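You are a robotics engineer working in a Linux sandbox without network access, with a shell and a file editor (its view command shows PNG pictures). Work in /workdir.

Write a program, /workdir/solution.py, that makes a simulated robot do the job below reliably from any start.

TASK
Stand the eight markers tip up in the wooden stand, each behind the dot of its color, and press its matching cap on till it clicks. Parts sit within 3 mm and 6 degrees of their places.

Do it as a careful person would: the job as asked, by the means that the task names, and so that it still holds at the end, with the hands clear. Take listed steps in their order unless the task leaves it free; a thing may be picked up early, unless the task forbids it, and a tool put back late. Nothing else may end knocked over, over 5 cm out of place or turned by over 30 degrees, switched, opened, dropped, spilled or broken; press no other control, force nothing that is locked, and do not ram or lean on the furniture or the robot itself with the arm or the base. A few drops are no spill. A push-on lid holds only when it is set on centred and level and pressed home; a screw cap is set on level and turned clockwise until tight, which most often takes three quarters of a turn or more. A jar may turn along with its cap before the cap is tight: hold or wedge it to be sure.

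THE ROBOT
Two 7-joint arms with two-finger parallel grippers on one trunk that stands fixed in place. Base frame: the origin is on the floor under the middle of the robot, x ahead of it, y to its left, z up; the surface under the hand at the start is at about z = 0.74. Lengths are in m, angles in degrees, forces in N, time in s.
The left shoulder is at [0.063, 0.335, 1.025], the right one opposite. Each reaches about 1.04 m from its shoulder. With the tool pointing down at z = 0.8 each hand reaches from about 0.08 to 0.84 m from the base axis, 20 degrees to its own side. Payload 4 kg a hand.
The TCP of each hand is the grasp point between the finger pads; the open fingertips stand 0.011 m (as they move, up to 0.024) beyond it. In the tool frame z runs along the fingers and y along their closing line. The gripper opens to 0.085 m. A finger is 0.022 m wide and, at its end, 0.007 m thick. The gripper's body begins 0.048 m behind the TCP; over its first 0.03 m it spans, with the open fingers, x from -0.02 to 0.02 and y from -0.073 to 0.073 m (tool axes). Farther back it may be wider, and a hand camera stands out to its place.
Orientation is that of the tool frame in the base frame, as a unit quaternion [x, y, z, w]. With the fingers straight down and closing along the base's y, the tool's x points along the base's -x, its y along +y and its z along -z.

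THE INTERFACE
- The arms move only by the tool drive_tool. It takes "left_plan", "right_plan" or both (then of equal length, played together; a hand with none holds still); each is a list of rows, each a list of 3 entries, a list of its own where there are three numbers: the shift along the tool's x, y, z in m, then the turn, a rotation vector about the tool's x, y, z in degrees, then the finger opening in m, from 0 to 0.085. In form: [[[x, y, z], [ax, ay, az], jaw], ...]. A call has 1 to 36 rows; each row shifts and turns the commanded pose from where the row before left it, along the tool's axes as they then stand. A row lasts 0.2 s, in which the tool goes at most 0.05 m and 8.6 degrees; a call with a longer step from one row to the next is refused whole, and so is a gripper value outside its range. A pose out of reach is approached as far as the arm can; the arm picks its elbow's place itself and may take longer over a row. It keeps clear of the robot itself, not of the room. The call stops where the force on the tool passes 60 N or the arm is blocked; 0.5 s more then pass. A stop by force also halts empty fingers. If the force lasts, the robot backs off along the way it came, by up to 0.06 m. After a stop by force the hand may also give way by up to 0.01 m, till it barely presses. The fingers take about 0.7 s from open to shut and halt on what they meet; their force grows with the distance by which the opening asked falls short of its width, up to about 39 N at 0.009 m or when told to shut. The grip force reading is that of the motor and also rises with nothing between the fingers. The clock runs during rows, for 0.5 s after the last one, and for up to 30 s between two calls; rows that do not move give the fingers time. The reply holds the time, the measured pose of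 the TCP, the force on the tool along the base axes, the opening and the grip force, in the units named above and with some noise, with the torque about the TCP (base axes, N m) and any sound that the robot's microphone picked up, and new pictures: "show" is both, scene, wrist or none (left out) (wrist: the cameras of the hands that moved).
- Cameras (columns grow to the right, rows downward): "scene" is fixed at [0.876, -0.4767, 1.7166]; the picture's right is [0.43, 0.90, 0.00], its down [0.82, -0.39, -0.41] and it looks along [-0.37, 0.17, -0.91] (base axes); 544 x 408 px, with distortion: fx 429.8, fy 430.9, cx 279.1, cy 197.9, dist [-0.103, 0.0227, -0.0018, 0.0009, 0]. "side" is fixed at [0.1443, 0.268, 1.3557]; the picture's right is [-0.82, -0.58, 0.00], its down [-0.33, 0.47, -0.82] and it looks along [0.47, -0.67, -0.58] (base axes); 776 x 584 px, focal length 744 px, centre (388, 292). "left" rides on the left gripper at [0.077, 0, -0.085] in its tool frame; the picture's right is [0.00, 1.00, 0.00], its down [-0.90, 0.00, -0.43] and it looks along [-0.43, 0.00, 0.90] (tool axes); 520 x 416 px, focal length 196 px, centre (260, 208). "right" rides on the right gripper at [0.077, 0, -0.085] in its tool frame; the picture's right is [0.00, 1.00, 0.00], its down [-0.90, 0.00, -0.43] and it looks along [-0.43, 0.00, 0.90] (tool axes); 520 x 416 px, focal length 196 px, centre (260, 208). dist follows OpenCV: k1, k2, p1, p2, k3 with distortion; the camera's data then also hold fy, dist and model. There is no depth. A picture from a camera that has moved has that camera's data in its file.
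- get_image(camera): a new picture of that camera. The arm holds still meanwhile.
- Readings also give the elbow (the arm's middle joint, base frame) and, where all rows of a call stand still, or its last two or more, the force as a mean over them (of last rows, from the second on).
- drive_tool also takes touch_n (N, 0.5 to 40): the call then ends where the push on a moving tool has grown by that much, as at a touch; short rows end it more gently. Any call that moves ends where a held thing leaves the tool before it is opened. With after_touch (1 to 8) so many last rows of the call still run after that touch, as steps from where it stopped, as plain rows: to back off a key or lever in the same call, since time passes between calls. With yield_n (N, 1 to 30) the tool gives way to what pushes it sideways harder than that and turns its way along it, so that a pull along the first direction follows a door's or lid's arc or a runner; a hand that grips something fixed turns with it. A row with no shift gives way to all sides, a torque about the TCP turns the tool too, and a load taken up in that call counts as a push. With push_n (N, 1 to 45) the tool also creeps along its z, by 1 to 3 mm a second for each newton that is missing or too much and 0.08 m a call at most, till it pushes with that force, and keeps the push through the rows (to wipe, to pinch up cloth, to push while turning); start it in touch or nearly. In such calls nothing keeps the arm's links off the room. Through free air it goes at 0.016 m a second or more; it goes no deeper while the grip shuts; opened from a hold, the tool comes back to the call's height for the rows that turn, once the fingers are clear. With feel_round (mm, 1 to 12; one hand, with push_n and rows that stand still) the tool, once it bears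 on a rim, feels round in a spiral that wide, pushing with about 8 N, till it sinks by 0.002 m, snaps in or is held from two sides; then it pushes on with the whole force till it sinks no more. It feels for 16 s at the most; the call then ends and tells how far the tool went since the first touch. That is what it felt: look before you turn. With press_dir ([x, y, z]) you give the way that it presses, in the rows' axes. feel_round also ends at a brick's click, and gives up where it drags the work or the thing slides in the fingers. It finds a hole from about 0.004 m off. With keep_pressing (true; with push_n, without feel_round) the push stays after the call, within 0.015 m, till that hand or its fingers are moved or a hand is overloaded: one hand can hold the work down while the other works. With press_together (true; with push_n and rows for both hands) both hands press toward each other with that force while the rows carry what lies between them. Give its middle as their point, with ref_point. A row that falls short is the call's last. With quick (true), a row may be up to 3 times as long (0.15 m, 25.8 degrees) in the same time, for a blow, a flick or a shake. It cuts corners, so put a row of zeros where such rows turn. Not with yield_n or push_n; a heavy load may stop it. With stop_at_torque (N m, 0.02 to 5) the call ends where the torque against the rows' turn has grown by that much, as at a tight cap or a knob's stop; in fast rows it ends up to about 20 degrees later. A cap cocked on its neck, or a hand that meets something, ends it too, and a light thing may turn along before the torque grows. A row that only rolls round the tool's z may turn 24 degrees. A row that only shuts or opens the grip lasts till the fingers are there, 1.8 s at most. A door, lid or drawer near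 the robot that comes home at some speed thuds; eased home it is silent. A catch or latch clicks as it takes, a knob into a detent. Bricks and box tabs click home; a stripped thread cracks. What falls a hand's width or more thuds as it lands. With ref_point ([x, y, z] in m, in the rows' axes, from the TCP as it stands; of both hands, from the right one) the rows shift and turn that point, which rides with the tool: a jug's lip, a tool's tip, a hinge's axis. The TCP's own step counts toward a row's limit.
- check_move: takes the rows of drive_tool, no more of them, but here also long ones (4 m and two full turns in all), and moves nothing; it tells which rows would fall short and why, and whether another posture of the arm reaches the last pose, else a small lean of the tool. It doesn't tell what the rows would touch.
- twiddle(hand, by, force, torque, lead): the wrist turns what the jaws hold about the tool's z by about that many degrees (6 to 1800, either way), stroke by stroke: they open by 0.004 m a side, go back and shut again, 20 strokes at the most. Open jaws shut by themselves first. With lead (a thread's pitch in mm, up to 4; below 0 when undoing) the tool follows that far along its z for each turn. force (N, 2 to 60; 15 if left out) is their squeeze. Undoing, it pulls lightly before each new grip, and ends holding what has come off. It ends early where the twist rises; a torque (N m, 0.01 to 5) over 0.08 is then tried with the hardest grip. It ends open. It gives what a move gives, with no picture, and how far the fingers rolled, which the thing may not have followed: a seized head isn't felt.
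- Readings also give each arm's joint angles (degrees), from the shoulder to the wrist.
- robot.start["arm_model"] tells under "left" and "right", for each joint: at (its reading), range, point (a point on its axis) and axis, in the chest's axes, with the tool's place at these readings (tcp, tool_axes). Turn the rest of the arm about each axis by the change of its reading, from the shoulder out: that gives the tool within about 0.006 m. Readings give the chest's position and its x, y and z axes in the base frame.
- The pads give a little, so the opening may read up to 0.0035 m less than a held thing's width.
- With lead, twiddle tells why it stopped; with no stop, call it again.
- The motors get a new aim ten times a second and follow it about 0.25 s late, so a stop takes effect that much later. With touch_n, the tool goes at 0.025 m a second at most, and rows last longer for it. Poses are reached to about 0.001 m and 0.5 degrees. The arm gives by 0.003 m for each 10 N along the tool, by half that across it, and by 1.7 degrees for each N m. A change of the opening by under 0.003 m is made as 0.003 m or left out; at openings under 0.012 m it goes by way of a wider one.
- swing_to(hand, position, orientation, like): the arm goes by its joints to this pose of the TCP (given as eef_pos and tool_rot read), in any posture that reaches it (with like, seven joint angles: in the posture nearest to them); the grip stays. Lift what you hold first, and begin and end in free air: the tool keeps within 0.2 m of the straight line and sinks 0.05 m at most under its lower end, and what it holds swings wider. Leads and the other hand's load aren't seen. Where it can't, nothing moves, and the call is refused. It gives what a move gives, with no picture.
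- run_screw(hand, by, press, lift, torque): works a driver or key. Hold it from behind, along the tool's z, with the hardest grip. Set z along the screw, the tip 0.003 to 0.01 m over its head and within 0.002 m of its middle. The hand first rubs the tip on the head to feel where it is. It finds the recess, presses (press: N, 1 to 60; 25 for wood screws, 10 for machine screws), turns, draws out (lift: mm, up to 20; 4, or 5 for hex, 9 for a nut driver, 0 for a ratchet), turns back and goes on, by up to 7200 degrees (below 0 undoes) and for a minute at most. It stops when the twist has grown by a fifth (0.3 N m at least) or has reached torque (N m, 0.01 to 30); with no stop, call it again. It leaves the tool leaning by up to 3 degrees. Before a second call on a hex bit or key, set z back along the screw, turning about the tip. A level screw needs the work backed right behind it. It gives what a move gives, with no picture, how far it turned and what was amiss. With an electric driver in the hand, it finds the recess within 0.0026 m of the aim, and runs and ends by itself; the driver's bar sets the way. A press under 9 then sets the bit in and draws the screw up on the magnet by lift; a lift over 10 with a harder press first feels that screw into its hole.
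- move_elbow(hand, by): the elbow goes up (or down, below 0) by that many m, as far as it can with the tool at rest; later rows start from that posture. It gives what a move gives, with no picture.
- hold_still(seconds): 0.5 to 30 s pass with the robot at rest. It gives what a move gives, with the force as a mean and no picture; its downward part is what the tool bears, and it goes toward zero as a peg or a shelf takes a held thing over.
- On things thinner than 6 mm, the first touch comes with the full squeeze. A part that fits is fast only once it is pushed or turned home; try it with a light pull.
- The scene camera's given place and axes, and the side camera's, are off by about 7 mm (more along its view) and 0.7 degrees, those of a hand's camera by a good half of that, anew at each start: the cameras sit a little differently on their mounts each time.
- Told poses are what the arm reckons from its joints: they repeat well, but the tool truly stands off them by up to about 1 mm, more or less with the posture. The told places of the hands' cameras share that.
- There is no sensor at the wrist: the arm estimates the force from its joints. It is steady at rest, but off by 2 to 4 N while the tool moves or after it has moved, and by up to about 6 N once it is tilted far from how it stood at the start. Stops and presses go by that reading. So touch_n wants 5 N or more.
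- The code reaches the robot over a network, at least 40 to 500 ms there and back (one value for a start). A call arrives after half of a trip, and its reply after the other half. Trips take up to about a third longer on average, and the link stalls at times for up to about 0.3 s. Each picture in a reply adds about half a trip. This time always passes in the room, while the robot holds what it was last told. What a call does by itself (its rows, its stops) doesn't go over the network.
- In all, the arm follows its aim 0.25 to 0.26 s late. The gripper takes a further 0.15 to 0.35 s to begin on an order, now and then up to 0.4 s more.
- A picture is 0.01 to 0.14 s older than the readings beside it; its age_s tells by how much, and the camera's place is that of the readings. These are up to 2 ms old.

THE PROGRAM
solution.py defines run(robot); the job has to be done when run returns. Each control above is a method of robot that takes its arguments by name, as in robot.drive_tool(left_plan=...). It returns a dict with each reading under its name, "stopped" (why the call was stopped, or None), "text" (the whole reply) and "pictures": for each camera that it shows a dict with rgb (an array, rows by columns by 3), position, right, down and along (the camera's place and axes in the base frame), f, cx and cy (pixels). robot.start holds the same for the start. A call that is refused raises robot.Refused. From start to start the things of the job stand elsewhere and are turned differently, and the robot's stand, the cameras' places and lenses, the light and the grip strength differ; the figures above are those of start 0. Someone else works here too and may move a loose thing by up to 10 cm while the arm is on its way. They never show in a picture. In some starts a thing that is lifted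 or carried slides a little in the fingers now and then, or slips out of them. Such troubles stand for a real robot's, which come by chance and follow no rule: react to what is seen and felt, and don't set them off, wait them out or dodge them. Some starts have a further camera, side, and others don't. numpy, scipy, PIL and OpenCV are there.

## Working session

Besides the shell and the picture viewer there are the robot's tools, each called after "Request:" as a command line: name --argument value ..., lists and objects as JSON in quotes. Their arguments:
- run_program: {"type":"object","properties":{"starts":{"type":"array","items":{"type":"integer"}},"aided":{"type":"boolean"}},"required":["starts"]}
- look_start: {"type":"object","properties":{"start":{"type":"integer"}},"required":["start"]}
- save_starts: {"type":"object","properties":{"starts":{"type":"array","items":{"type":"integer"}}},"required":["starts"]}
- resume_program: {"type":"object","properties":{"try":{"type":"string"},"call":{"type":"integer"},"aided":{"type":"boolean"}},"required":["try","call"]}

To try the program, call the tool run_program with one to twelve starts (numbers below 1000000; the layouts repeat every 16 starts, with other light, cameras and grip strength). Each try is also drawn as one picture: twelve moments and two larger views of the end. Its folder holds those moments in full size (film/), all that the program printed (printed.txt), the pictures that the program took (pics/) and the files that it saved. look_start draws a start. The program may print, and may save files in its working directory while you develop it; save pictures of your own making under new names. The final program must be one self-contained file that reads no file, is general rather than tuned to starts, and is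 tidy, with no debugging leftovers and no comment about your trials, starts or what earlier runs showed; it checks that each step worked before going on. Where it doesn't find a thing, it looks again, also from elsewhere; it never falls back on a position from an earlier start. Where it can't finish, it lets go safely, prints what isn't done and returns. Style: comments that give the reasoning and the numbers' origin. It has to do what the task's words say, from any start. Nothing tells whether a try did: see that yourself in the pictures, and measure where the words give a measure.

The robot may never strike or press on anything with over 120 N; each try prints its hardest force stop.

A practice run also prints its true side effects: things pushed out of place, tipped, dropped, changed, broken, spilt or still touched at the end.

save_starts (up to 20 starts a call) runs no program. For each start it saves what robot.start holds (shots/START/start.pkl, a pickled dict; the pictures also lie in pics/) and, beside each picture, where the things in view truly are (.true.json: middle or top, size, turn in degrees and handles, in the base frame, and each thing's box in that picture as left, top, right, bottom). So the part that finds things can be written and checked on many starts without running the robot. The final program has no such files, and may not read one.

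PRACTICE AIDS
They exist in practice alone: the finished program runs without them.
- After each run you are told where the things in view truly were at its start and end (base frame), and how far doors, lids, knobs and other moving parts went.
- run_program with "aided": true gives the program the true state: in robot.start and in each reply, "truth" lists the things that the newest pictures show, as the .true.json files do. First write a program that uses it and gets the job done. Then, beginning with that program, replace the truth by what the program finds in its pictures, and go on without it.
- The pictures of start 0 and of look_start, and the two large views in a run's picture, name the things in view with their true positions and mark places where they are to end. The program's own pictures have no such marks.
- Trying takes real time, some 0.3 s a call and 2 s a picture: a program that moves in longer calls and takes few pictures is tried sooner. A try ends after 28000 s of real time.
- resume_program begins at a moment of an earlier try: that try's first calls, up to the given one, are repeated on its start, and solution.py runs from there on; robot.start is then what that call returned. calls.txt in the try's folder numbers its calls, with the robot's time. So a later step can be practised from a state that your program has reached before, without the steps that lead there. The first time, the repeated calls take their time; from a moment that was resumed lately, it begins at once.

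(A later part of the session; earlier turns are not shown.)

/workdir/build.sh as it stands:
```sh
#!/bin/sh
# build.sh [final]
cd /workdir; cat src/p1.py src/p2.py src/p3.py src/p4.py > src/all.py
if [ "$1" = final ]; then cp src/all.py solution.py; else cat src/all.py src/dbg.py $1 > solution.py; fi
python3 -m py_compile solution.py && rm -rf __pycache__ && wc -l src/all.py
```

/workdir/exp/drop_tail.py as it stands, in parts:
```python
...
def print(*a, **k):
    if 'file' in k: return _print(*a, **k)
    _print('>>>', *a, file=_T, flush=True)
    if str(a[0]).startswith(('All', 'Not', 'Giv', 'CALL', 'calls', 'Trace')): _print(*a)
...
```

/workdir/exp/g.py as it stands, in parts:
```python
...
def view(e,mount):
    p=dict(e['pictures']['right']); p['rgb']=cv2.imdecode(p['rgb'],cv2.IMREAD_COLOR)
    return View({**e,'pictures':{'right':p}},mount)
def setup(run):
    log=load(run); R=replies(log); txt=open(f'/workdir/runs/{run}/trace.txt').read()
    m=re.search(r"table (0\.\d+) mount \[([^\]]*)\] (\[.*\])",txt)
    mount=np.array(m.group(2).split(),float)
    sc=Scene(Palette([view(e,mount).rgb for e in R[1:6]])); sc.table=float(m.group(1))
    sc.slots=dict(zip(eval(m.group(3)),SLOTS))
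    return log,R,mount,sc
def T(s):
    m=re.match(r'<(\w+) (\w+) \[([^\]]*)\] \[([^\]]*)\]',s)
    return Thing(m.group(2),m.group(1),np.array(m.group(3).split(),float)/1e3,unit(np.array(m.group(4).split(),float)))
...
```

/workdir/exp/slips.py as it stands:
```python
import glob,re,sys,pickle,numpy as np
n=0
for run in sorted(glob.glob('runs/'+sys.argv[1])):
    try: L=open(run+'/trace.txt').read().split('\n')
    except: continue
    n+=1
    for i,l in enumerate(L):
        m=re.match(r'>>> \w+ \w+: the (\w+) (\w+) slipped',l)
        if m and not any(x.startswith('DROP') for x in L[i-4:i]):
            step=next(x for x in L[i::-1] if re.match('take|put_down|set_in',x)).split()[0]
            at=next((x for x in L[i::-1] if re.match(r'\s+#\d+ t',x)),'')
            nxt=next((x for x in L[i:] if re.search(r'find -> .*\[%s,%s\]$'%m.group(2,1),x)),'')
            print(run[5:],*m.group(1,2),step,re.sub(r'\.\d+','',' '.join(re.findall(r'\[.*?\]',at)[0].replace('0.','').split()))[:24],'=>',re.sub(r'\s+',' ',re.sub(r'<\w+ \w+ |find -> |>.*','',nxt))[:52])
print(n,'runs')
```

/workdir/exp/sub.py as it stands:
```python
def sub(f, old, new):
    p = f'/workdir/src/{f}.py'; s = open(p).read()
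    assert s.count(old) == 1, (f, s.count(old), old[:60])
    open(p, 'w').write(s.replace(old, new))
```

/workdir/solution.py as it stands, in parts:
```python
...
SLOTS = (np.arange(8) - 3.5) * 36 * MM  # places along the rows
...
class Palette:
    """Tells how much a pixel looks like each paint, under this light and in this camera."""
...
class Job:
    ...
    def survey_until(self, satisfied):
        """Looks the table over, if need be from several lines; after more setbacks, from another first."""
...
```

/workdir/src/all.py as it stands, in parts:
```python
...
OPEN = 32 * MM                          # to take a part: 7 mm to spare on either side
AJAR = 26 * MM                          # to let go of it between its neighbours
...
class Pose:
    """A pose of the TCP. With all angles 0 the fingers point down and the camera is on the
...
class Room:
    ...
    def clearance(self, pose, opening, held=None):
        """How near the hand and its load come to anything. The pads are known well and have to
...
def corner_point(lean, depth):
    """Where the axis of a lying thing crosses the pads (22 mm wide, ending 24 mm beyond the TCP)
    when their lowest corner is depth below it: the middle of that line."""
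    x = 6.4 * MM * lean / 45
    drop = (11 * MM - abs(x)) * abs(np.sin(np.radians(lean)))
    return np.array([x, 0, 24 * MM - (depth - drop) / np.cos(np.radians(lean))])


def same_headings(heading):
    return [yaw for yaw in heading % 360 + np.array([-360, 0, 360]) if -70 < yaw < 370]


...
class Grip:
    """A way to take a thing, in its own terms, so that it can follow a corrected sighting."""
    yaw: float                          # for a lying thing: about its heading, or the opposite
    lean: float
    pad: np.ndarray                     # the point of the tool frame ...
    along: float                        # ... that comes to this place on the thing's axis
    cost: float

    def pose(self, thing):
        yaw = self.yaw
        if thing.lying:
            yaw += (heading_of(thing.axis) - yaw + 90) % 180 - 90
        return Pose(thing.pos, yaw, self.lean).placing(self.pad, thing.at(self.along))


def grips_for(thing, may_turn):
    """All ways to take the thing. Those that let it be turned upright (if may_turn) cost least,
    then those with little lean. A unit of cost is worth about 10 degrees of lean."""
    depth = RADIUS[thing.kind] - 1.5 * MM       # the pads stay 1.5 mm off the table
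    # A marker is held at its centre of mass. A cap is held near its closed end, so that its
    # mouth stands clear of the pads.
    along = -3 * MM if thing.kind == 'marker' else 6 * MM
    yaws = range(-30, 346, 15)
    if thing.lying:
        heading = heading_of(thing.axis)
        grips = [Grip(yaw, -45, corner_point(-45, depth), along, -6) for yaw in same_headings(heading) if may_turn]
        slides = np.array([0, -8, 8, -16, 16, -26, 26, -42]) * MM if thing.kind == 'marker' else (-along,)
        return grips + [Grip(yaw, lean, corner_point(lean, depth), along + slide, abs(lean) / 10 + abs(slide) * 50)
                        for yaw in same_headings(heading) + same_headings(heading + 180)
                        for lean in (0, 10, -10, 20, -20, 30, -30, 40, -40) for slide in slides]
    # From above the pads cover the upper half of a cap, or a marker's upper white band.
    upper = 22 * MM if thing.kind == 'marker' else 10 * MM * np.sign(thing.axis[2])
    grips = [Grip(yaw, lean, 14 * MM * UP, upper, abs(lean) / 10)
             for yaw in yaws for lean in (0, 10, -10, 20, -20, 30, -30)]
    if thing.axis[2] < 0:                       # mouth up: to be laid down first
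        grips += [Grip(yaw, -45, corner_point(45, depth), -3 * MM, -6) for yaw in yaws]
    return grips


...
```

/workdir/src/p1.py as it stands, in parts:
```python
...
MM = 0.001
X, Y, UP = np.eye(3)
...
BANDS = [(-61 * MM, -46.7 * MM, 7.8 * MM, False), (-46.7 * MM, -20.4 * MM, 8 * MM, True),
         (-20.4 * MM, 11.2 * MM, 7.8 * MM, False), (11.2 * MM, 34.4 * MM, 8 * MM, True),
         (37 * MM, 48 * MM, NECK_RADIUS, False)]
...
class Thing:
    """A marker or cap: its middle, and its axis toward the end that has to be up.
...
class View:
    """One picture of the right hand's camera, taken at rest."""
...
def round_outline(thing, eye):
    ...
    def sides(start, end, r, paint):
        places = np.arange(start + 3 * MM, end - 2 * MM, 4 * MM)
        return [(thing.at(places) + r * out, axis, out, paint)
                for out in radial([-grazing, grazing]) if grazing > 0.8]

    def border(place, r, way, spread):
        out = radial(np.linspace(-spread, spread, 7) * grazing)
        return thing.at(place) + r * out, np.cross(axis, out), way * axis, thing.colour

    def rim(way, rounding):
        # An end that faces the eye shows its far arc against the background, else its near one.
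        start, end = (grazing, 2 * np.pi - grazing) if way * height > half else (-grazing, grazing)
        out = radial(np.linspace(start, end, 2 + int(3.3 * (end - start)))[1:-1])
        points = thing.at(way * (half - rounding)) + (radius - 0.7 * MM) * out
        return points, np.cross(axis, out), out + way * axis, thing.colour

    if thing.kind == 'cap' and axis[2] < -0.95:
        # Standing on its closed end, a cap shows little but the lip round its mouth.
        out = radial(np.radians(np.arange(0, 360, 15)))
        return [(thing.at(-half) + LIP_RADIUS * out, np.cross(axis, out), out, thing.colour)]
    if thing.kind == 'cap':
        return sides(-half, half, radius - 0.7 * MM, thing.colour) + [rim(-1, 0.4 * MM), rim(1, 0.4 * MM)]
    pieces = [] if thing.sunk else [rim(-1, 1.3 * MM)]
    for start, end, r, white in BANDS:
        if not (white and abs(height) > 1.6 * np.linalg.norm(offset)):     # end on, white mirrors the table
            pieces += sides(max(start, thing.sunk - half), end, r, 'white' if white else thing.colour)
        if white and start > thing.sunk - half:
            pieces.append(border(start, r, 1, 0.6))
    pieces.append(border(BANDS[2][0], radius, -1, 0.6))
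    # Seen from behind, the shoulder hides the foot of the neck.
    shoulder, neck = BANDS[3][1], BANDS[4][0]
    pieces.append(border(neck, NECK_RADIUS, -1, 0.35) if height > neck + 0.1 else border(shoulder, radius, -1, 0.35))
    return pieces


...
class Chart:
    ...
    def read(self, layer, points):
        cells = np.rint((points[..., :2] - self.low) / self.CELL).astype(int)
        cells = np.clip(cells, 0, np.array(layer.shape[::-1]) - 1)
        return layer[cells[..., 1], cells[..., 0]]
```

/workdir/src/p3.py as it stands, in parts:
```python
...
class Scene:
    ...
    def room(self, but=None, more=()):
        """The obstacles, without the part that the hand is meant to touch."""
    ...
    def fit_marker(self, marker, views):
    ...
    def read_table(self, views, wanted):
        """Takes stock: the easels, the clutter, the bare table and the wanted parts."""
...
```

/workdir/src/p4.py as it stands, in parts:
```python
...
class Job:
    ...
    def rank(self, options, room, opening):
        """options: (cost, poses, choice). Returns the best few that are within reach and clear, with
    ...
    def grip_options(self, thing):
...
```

View /workdir/v/a.png

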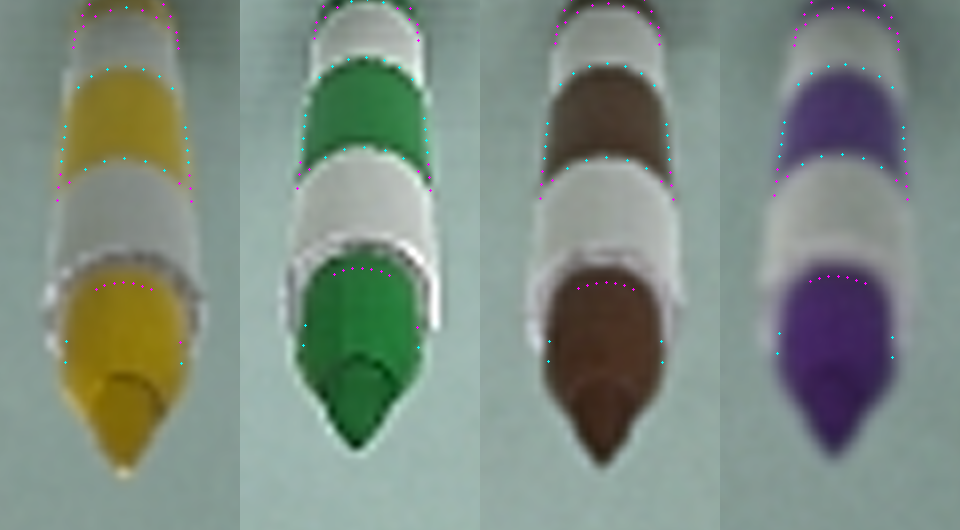

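```bash
cd /workdir && python3 - <<'E'
exec(open('/workdir/exp/sub.py').read())
sub('p1','''        if not (white and abs(height) > 1.6 * np.linalg.norm(offset)):     # end on, white mirrors the table
            pieces += sides(max(start, thing.sunk - half), end, r, 'white' if white else thing.colour)
''','''        pieces += sides(max(start, thing.sunk - half), end, r, 'white' if white else thing.colour)
''')
sub('p1','''    pieces = [] if thing.sunk else [rim(-1, 1.3 * MM)]
''','''    if height > 2 * np.linalg.norm(offset):
        # Seen from the tip, the white bands mirror the table and the rear band shrinks to a line.
        start, end, r, _ = BANDS[2]
        return (sides(start, end - 8 * MM, r, thing.colour) + sides(*BANDS[4][:3], thing.colour)
                + [border(start, radius, -1, 0.6), border(end, radius, 1, 0.45)])
    pieces = [] if thing.sunk else [rim(-1, 1.3 * MM)]
''')
sub('p2','''    cost: float

    def pose(self, thing):''','''    cost: float
    tilt: float = 0.0

    def pose(self, thing):''')
sub('p2','Pose(thing.pos, yaw, self.lean).placing','Pose(thing.pos, yaw, self.lean, self.tilt).placing')
sub('p2','''        slides = np.array([0, -8, 8, -16, 16, -26, 26, -42]) * MM if thing.kind == 'marker' else (-along,)
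        return grips + [Grip(yaw, lean, corner_point(lean, depth), along + slide, abs(lean) / 10 + abs(slide) * 50)
                        for yaw in same_headings(heading) + same_headings(heading + 180)
                        for lean in (0, 10, -10, 20, -20, 30, -30, 40, -40) for slide in slides]
''','''        slides = np.array([0, -8, 8, -18, 18, -30, 30, -46]) * MM if thing.kind == 'marker' else (-along,)
        # Tilted, the hand gets past something tall beside the thing, but reaches less far round it.
        ways = itertools.product(same_headings(heading) + same_headings(heading + 180),
                                 (0, 10, -10, 20, -20, 30, -30, 40, -40), (0, 12, -12), slides)
        return grips + [Grip(yaw, lean, corner_point(lean, depth - abs(tilt) / 3 * MM), along + slide,
                             abs(lean) / 10 + abs(tilt) / 2 + abs(slide) * 50, tilt)
                        for yaw, lean, tilt, slide in ways]
''')
E
./build.sh; cat > /tmp/t.py <<'E'
exec(open('/workdir/exp/g.py').read())
for run,c,p in (('017_start108','yellow',(.38,-.62)),('017_start109','green',(.4,-.62)),('017_start110','brown',(.361,-.679)),('017_start111','purple',(.36,-.621))):
    log,R,mount,sc=setup(run); txt=open(f'runs/{run}/trace.txt').read()
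    n=int(re.findall(r'find -> None +\[View(\d+)\]\[marker,%s'%c,txt)[-1])
    t=Thing('marker',c,np.r_[p,.801]+[.001,-.001,0],UP)
    f=sc.fit_marker(t,[view(R[n],mount)]); print(n,c,((f.pos[:2]-p)*1e3).round(1),round(f.quality,2),[round(sc.fit_marker(t,[view(R[k],mount) for k in range(n+3+5*j,n+8+5*j)]).quality,2) for j in range(3)])
E
python3 /tmp/t.py
cat > exp/noroom.py <<'E'
# rebuilds the scene at the first 'no room' of each part and tries the current planner
exec(open('/workdir/exp/g.py').read())
import glob
for run in [r[5:] for g in sys.argv[1:] for r in sorted(glob.glob('runs/'+g))]:
    txt=open(f'/workdir/runs/{run}/trace.txt').read()
    if 'no room' not in txt: continue
    log,R,mount,sc=setup(run); done=set(); sv=None; step=''
    for l in txt.split('\n'):
        if re.match('take|put_down|set_in',l): step=l[:4]
        m=re.match(r'\s+find_stand -> (<.*?>)',l)
        if m: sc.stand=T(m.group(1))
        m=re.match(r'\s+is_seated \[(\w+),(\w+)\] \[(.*?)\] -> (\w+)',l)
        if m and m.group(4)=='True': sc.placed.add(m.group(1,2)); sc.loose.pop(m.group(1,2),None)
        m=re.match(r'\s+find -> (<.*?>).*\[(View.*?)\]\[(\w+),(\w+)\]',l)
        if m:
            sc.loose[m.group(3,4)]=T(m.group(1)); ns=list(map(int,re.findall(r'\d+',m.group(2))))
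            if len(ns)==4: sv=ns[0]
        m=re.match(r'>>> (\w+) (\w+): no room',l)
        if m and m.group(2,1) not in done and step=='take':
            key=m.group(2,1); done.add(key); keep=dict(sc.loose)
            sc.read_table([view(R[n],mount) for n in range(sv,sv+5)],[]); sc.loose=keep
            j=Job.__new__(Job); j.scene=sc; j.setbacks=0; j.dice=np.random.default_rng(0); j.oriented=set(); j.held=None
            j.arm=type('A',(),{'yaw':90})(); th=sc.loose[key]; room=sc.room(but=key); o=[]; t0=time.time()
            for op in OPEN,AJAR:
                r=j.rank(j.grip_options(th),room,op); o.append(r and (round(r[0][0],1),round(r[0][2].yaw),r[0][2].lean,r[0][2].tilt,round(r[0][2].along*1e3),round(room.clearance(r[0][1][0],op)*1e3,1)))
            print(run[4:],*key,(th.pos*1e3).round(),th.axis.round(1),'stand',(sc.stand.pos[:2]*1e3).round(),*[tuple(map(float,x)) for x in o],round(time.time()-t0,1))
E
python3 exp/noroom.py '014_*' '017_*'
```

```text
1541 src/all.py
164 yellow [0.1 0.4] 0.81 [0.65, 0.55, 0.39]
184 green [-0.  -1.2] 0.86 [0.65, 0.58, 0.43]
148 brown [-0.4 -0.1] 0.91 [0.63, 0.58, 0.75]
127 purple [0.1 0.3] 0.79 [0.37, 0.61, 0.53]
start100 marker orange [ 929. -619.  748.] [-0. -1.  0.] stand [ 512. -369.] () () 0.0
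start101 marker brown [ 834. -733.  754.] [-0.5  0.8  0. ] stand [ 617. -376.] (10.2, 122.0, -30.0, -12.0, 15.0, 9.4) (9.7, 122.0, -30.0, -12.0, 5.0, 8.1) 0.1
start102 marker orange [ 239. -156.  748.] [-0.  1.  0.] stand [ 575. -339.] (2.0, 92.0, -20.0, 0.0, -3.0, 36.0) (2.0, 92.0, -20.0, 0.0, -3.0, 35.6) 0.1
start102 marker brown [ 630. -371.  748.] [0.2 1.  0. ] stand [ 575. -338.] (11.6, 76.0, -30.0, 12.0, 27.0, 6.0) (10.6, 76.0, -30.0, 12.0, 27.0, 8.7) 2.3
start102 cap yellow [ 631. -305.  749.] [-0.5  0.9  0. ] stand [ 575. -339.] () () 0.3
start102 cap black [698. 122. 749.] [0. 1. 0.] stand [ 576. -340.] (3.3, 88.0, 30.0, 0.0, 0.0, 14.8) (3.3, 88.0, 30.0, 0.0, 0.0, 16.0) 0.0
start102 cap brown [ 688. -254.  749.] [-0.9 -0.4  0. ] stand [ 575. -339.] () () 0.2
start103 marker black [ 508. -499.  748.] [0.9 0.3 0. ] stand [ 472. -337.] (2.2, 20.0, 0.0, 0.0, 27.0, 12.2) (2.2, 20.0, 0.0, 0.0, 27.0, 12.8) 0.2
start104 cap blue [ 468. -368.  749.] [ 1.  -0.1  0. ] stand [ 457. -389.] () () 0.2
start106 cap yellow [ 576. -419.  759.] [0. 0. 1.] stand [ 518. -375.] () () 0.8
start106 marker orange [ 683. -281.  748.] [0.4 0.9 0. ] stand [ 518. -372.] (1.7, 66.0, 0.0, 0.0, -33.0, 10.4) (1.7, 66.0, 0.0, 0.0, -33.0, 10.3) 0.4
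start107 cap orange [453. 162. 749.] [0.7 0.7 0. ] stand [ 523. -376.] (0.8, 44.0, 0.0, 0.0, 0.0, 40.9) (0.8, 44.0, 0.0, 0.0, 0.0, 40.5) 0.0
start107 cap yellow [ 521. -333.  769.] [-0.4  0.9  0. ] stand [ 523. -376.] () () 0.3
start112 marker green [ 661. -254.  749.] [0.3 1.  0. ] stand [ 585. -374.] (10.1, 72.0, -10.0, 12.0, -21.0, 5.0) (8.7, 72.0, -10.0, 12.0, -21.0, 6.4) 1.8
start113 marker purple [ 652. -358.  748.] [0. 1. 0.] stand [ 594. -368.] (14.4, 87.0, 10.0, 12.0, -49.0, 2.0) (13.2, 87.0, 30.0, 12.0, -33.0, 4.3) 2.5
```

```bash
cd /workdir && cat > exp/mkresume.py <<'E'
# python3 exp/mkresume.py RUN CALL  -> builds solution.py that goes on with the job from that call
exec(open('/workdir/exp/g.py').read())
import os,base64
run,call=sys.argv[1],int(sys.argv[2]); log,R,mount,sc=setup(run); yaw=90; strangers=None
for l in open(f'/workdir/runs/{run}/trace.txt'):
    m=re.match(r'\w+ #(\d+)',l)
    if m and int(m.group(1))>=call: break
    m=re.match(r'\s+find_stand -> (<.*?>)',l)
    if m: sc.stand=T(m.group(1))
    m=re.match(r'\s+is_seated \[(\w+),(\w+)\] \[(.*?)\] -> True',l)
    if m: sc.placed.add(m.group(1,2))
    m=re.match(r'\s+go P\(\[.*?\] \[\s*(\S+)',l)
    if m: yaw=float(m.group(1))
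pics=base64.b64encode(pickle.dumps([e['pictures']['right']['rgb'].tobytes() for e in R[1:6]])).decode()
open('/tmp/resume_tail.py','w').write(f'''
import base64
def _prepare(self):
    sc = self.scene; self.arm.jaw = OPEN; self.arm.yaw = {yaw}; self.mount = np.array({mount.tolist()})
    sc.palette = Palette([cv2.imdecode(np.frombuffer(b, np.uint8), 1).astype(np.float32) for b in pickle.loads(base64.b64decode("{pics}"))])
    sc.table = {sc.table}; sc.slots = dict(zip({list(sc.slots)}, SLOTS)); sc.placed = {sc.placed or 'set()'}
    sc.stand = Thing('stand', 'wood', np.array({sc.stand.pos.tolist()}), np.array({sc.stand.axis.tolist()}))
    for k in sc.placed: self.presses[k].append(True)
    self.survey_until(lambda: True)
Job.prepare = _prepare
_st0 = Job.see_through
Job.see_through = lambda self, step, key: None if step == self.ready_cap and self.scene.placed else _st0(self, step, key)
''')
os.system('./build.sh /tmp/resume_tail.py'); print(sc.placed)
E
grep -n "^take.*purple\]\|no room" runs/017_start113/trace.txt | head -8;  grep -n "^take.*marker,purple\]\|no room" runs/017_start111/trace.txt | tail -5; grep -n "^take.*marker,brown\]\|brown marker: no room" runs/014_start102/trace.txt | head -8;  grep -n "^take.*marker,brown\]\|brown marker: no room" runs/014_start101/trace.txt | head -4
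```

```text
402:take #318 [marker,purple]
419:take #336 [marker,purple]
484:take #364 [marker,purple]
485:>>> purple marker: no room for the hand
487:take #365 [marker,purple]
488:>>> purple marker: no room for the hand
516:take #376 [marker,purple]
517:>>> purple marker: no room for the hand
622:take #555 [marker,purple]
645:take #577 [marker,purple]
662:take #595 [marker,purple]
677:>>> purple marker: no room for the hand
679:take #615 [marker,purple]
558:take #449 [marker,brown]
573:take #469 [marker,brown]
627:take #497 [marker,brown]
684:take #527 [marker,brown]
685:>>> brown marker: no room for the hand
706:take #538 [marker,brown]
707:>>> brown marker: no room for the hand
709:take #539 [marker,brown]
402:take #357 [marker,brown]
458:take #387 [marker,brown]
459:>>> brown marker: no room for the hand
461:take #388 [marker,brown]
```

```bash
cd /workdir; python3 exp/mkresume.py 017_start113 364
```

```text
1541 src/all.py
{('marker', 'orange'), ('marker', 'blue'), ('marker', 'red'), ('marker', 'green'), ('marker', 'yellow')}
```

Request:
resume_program --try "017_start113" --call 364 --aided true

```text
start 113: the program ran to its end; ended at 1544 s after 403 calls; force stops 0; side effects: none; picture: runs/018_start113/film.png
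truly, at the start (base frame, m): marker stand middle [0.594, -0.367, 0.756], turned -92.0 degrees; red marker middle [0.593, -0.108, 0.76], turned -90.0 degrees; orange marker middle [0.593, -0.611, 0.76], turned -90.0 degrees; yellow marker middle [0.593, -0.014, 0.76], turned -90.0 degrees; green marker middle [0.593, -0.155, 0.76], turned -90.0 degrees; blue marker middle [0.593, -0.658, 0.76], turned -90.0 degrees; purple marker middle [0.593, -0.061, 0.76], turned -90.0 degrees; brown marker middle [0.593, -0.705, 0.76], turned -90.0 degrees; black marker middle [0.593, -0.564, 0.76], turned -90.0 degrees; red marker cap middle [0.674, -0.442, 0.759], turned -98.0 degrees; orange marker cap middle [0.717, -0.269, 0.749], turned -144.0 degrees; yellow marker cap middle [0.72, -0.365, 0.759], turned -81.0 degrees; green marker cap middle [0.712, -0.465, 0.759], turned -81.0 degrees; blue marker cap middle [0.726, -0.172, 0.759], turned -72.0 degrees; purple marker cap middle [0.66, -0.513, 0.759], turned -83.0 degrees; brown marker cap middle [0.726, -0.318, 0.759], turned -113.0 degrees
truly, at the end (base frame, m): marker stand middle [0.594, -0.367, 0.756], turned -92.0 degrees; red marker middle [0.606, -0.241, 0.807], turned -46.0 degrees; orange marker middle [0.605, -0.277, 0.807], turned -18.0 degrees; yellow marker middle [0.604, -0.313, 0.807], turned -18.0 degrees; green marker middle [0.603, -0.349, 0.807], turned 131.0 degrees; blue marker middle [0.602, -0.385, 0.807], turned -35.0 degrees; purple marker middle [0.601, -0.421, 0.807], turned 117.0 degrees; brown marker middle [0.6, -0.458, 0.807], turned -34.0 degrees; black marker middle [0.599, -0.493, 0.807], turned -37.0 degrees; red marker cap middle [0.606, -0.241, 0.86], turned -172.0 degrees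; orange marker cap middle [0.605, -0.277, 0.86], turned -75.0 degrees; yellow marker cap middle [0.604, -0.313, 0.86], turned -96.0 degrees; green marker cap middle [0.603, -0.349, 0.86], turned -96.0 degrees; blue marker cap middle [0.602, -0.385, 0.86], turned -73.0 degrees; purple marker cap middle [0.601, -0.421, 0.86], turned -143.0 degrees; brown marker cap middle [0.6, -0.458, 0.86], turned -113.0 degrees
black cap: it is not as it was
All eight markers stand, with their caps on.
calls [403, 79] real 479 cpu 18
```

```bash
cd /workdir && python3 exp/mkresume.py 017_start111 595
```

```text
1541 src/all.py
{('cap', 'brown'), ('marker', 'orange'), ('cap', 'green'), ('cap', 'blue'), ('marker', 'red'), ('cap', 'orange'), ('marker', 'yellow'), ('marker', 'black'), ('marker', 'brown'), ('cap', 'red'), ('marker', 'green'), ('cap', 'yellow'), ('marker', 'blue'), ('cap', 'black')}
```

Request:
resume_program --try "017_start111" --call 595 --aided true

```text
start 111: the program ran to its end; ended at 1163 s after 85 calls; force stops 0; side effects: none; picture: runs/019_start111/film.png
truly, at the start (base frame, m): marker stand middle [0.511, -0.358, 0.756], turned -107.0 degrees; red marker middle [0.593, -0.108, 0.76], turned -90.0 degrees; orange marker middle [0.593, -0.611, 0.76], turned -90.0 degrees; yellow marker middle [0.593, -0.014, 0.76], turned -90.0 degrees; green marker middle [0.593, -0.155, 0.76], turned -90.0 degrees; blue marker middle [0.593, -0.658, 0.76], turned -90.0 degrees; purple marker middle [0.593, -0.061, 0.76], turned -90.0 degrees; brown marker middle [0.593, -0.705, 0.76], turned -90.0 degrees; black marker middle [0.593, -0.564, 0.76], turned -90.0 degrees; red marker cap middle [0.627, -0.32, 0.759], turned -69.0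 degrees; orange marker cap middle [0.678, -0.231, 0.759], turned -107.0 degrees; yellow marker cap middle [0.688, -0.424, 0.759], turned -103.0 degrees; green marker cap middle [0.614, -0.479, 0.759], turned -110.0 degrees; blue marker cap middle [0.714, -0.158, 0.759], turned -77.0 degrees; purple marker cap middle [0.635, -0.431, 0.759], turned -112.0 degrees; brown marker cap middle [0.701, -0.342, 0.759], turned -114.0 degrees
truly, at the end (base frame, m): marker stand middle [0.512, -0.358, 0.756], turned -107.0 degrees; red marker middle [0.556, -0.239, 0.807], turned -47.0 degrees; orange marker middle [0.545, -0.274, 0.807], turned -25.0 degrees; yellow marker middle [0.535, -0.309, 0.807], turned -40.0 degrees; green marker middle [0.525, -0.343, 0.807], turned -33.0 degrees; blue marker middle [0.515, -0.377, 0.807], turned -62.0 degrees; purple marker middle [0.504, -0.412, 0.807], turned -7.0 degrees; brown marker middle [0.494, -0.446, 0.807], turned -37.0 degrees; black marker middle [0.483, -0.481, 0.807], turned -39.0 degrees; red marker cap middle [0.556, -0.239, 0.86], turned -70.0 degrees; orange marker cap middle [0.545, -0.274, 0.86], turned -105.0 degrees; yellow marker cap middle [0.535, -0.309, 0.86], turned -103.0 degrees; green marker cap middle [0.525, -0.343, 0.86], turned -135.0 degrees; blue marker cap middle [0.515, -0.377, 0.86], turned -58.0 degrees; purple marker cap middle [0.504, -0.412, 0.86], turned -51.0 degrees; brown marker cap middle [0.494, -0.446, 0.86], turned -134.0 degrees
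purple marker: no room for the hand
All eight markers stand, with their caps on.
calls [85, 21] real 94 cpu 6
```

```bash
cd /workdir; sed -n '/^take.*marker,purple/,/is_seated .marker,purple/p' runs/018_start113/trace.txt | grep -v find_stand | sed 's/  */ /g' | cut -c1-175 | head -40; echo ------; sed -n '/no room/,/is_seated .marker,purple/p' runs/019_start111/trace.txt | grep -v find_stand | sed 's/  */ /g' | cut -c1-175 | head -30; echo -----; grep -n -B8 -A12 "black cap: it is not" runs/018_start113/trace.txt | sed 's/  */ /g' | cut -c1-150
```

```text
take #10 [marker,purple]
 choose -> G(87,10,-49) 
 go P([ 654.6 -409.2 921.6] [87.2 10. 12. ]) -> None J[1, 61, 48, 40, -45, 105, -68] t810.7
 find -> <purple marker [ 652.4 -357.7 748.2] [0.045 0.999 0. ] q0.91> err [ 0.4 -1.7 0.2] tilt 90 [View6][marker,purple]
 go P([ 654.9 -409.5 825.7] [87.4 10. 12. ]) -> None J[3, 66, 46, 47, -46, 94, -64] t814.4
 find -> <purple marker [ 652.6 -357.1 748.2] [0.045 0.999 0. ] q0.75> err [ 0.6 -1.1 0.2] tilt 90 [View7][marker,purple]
 #19 t821.4 [0.6551, -0.4091, 0.7844] F [-1.3, -0.1, 2.3] w 0.0321 stopped in row 6 (right hand): the force on the tool changed by as much as was asked; the 
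 lower_to P([ 655.1 -408.9 770.7] [87.4 10. 12. ]) -> 0.0137 
 #21 t826.0 [0.6544, -0.4086, 0.7702] F [-0.3, -0.6, 2.9] w 0.026 
 lower_to P([ 655.1 -408.9 770.7] [87.4 10. 12. ]) -> -0.0005 
put_down #23
 choose -> [[ 0.42 -0.4 0.7402],90,0] 
 go P([ 420. -451.4 825.7] [90. 10.1 0. ]) -> None J[6, 38, 47, 114, -44, 54, -22] t834.5
 grip View8 <purple marker [-46.7 -0. 31.2] [-0.984 0. 0.176] q0.75> -> <purple marker [-47.3 0. 31.7] [-0.984 -0. 0.175] q0.72> err [ 0.1 -0.3 -0.1] tilt 90
 #29 t841.1 [0.4204, -0.4524, 0.7708] F [0.2, -0.2, 6.0] w 0.0155 
 lower_to P([ 420. -452.1 770.1] [90. 10.1 0. ]) -> 0.0007 
take #31 [marker,purple]
 choose -> G(90,-45,-3) 
 go P([ 420.2 -394.2 821. ] [ 90.4 -45. 0. ]) -> None J[67, 68, 74, 119, -30, 41, -74] t848.3
 find -> <purple marker [ 420.2 -400.7 748.2] [-0.008 1. 0. ] q0.95> err [ 0.2 -0.7 0.2] tilt 90 [View9][marker,purple]
 #36 t854.0 [0.4201, -0.3944, 0.7672] F [0.9, 0.4, 5.7] w 0.0316 
 lower_to P([ 420.1 -394.5 766.5] [ 90.4 -45. 0. ]) -> 0.0007 
set_in_place #38 [marker,purple]
 choose -> 60 
 go P([ 591.3 -437.8 967.4] [60. 45.2 0. ]) -> None J[-6, 45, 51, 88, -73, 94, -48] t864.5
 grip View10 <purple marker [-9.2 -0. 18. ] [-0.71 0. -0.705] q0.95> -> <purple marker [-9.7 -0.2 17.7] [-0.706 0. -0.708] q0.67> err [ 0.4 -0.5 -0.4] tilt 1
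 go P([ 591. -438. 849.7] [60. 44.9 0. ]) -> None J[-9, 56, 47, 93, -79, 88, -36] t868.6
 grip View11 <purple marker [-9.7 -0.2 17.7] [-0.706 0. -0.708] q0.67> -> <purple marker [-9.5 -0.2 17.5] [-0.703 0. -0.711] q0.80> err [ 0.4 -0.4 -0.1] tilt 0
 #47 t876.1 [0.5908, -0.4382, 0.8127] F [-0.9, 0.2, 2.0] w 0.0155 
 lower_to P([ 591. -437.7 811.3] [60. 44.7 0. ]) -> 0.0014 
 is_seated [marker,purple] [View12] -> True <purple marker [ 600.5 -421.4 806.6] [0.014 0.009 1. ] q0.87>
------
>>> purple marker: no room for the hand
recover #30
take #31 [marker,purple]
 choose -> G(90,0,22) 
 go P([ 360.4 -620.4 892.1] [90. 0. 0.]) -> None J[-13, 30, 45, 106, -26, 54, -20] t1077.8
 find -> <purple marker [ 360.4 -620.5 801.1] [ 0.003 -0.001 1. ] q0.82> err [-0.6 0.5 0.1] tilt 0 [View9][marker,purple]
 #38 t1084.4 [0.3606, -0.6205, 0.8375] F [0.3, -0.6, 0.2] w 0.0316 
 lower_to P([ 360.5 -620.6 837.1] [90. 0. 0.]) -> 0.0004 
set_in_place #40 [marker,purple]
 choose -> 75 
 go P([ 503.9 -411.4 997.5] [75. -0.1 0. ]) -> None J[23, 27, 51, 90, -21, 74, -74] t1091.3
 grip View10 <purple marker [-0. 0. 36.5] [ 0.002 -0. -1. ] q0.82> -> <purple marker [-0.2 0.6 37.1] [-0.009 0. -1. ] q0.55> err [-0.7 0.9 -1.2] tilt 0
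 go P([ 503.9 -412.4 881.1] [75. 0.5 0. ]) -> None J[19, 35, 46, 101, -31, 57, -66] t1094.7
 grip View11 <purple marker [-0.2 0.6 37.1] [-0.009 0. -1. ] q0.55> -> KEPT err [-0.4 0.4 -0.5] tilt 1
 #47 t1099.5 [0.5046, -0.412, 0.8435] F [0.2, -0.5, 0.8] w 0.0155 
 lower_to P([ 504.5 -412. 842.9] [75. 0.5 0. ]) -> 0.0006 
 is_seated [marker,purple] [View12] -> False <purple marker [ 503.9 -411.6 806.9] [0. 0. 1.] q0.00>
-----
372- find -> <black cap [ 439. -400.6 748.8] [ 0.008 -1. -0.001] q0.98> [View67][cap,black]
373- go P([ 439.1 -414.8 821. ] [270.5 -45. 0. ]) -> None J[-28, 49, 17, 99, -45, 77, 162] t1417.6
374- find_stand -> <wood stand [ 594.8 -367.9 771.9] [ 1. -0.028 0. ] q0.99> err [ 0.8 -0.9 -0.1] tilt 0 [View68]
375- end_brightness -> 0.50205946 
376- end_brightness -> 0.44850633 
377- end_brightness -> 0.51079124 
378- end_brightness -> 1.0099386 
379- find -> <black cap [ 425. -314.5 749.2] [-0.239 0.971 0. ] q0.97> [View68][cap,black]
380:>>> black cap: it is not as it was
381-recover #345
382-take #346 [cap,black]
383-find_mouth #346 [cap,black]
384- go P([ 431.5 -340.9 848.9] [103.8 20. 0. ]) 0.0400 -> None J[25, 47, 66, 112, -55, 78, -9] t1429.7
385- find -> <black cap [ 424.5 -313.7 749.2] [ 0.248 -0.969 0. ] q0.97> [View69][cap,black]
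386- end_brightness -> 0.31455246 
387- go P([ 386.2 -157.1 811.6] [103.8 -35. 0. ]) 0.0400 -> None J[94, 78, 87, 108, -46, 70, -72] t1435.5
388- find -> <black cap [ 424.7 -313.3 749.2] [ 0.243 -0.97 0. ] q0.97> [View70][cap,black]
389- end_brightness -> 0.0032376181 
390- choose -> G(284,-45,6) 
391- go P([ 428.2 -327.1 916.7] [284.1 -45. 0. ]) -> None J[-8, 39, 29, 100, -44, 89, 160] t1448.3
392- find_stand -> <wood stand [ 594.1 -367.8 772.1] [ 1. -0.03 0. ] q0.99> err [ 0.1 -0.8 0.1] tilt 0 [View71]
```

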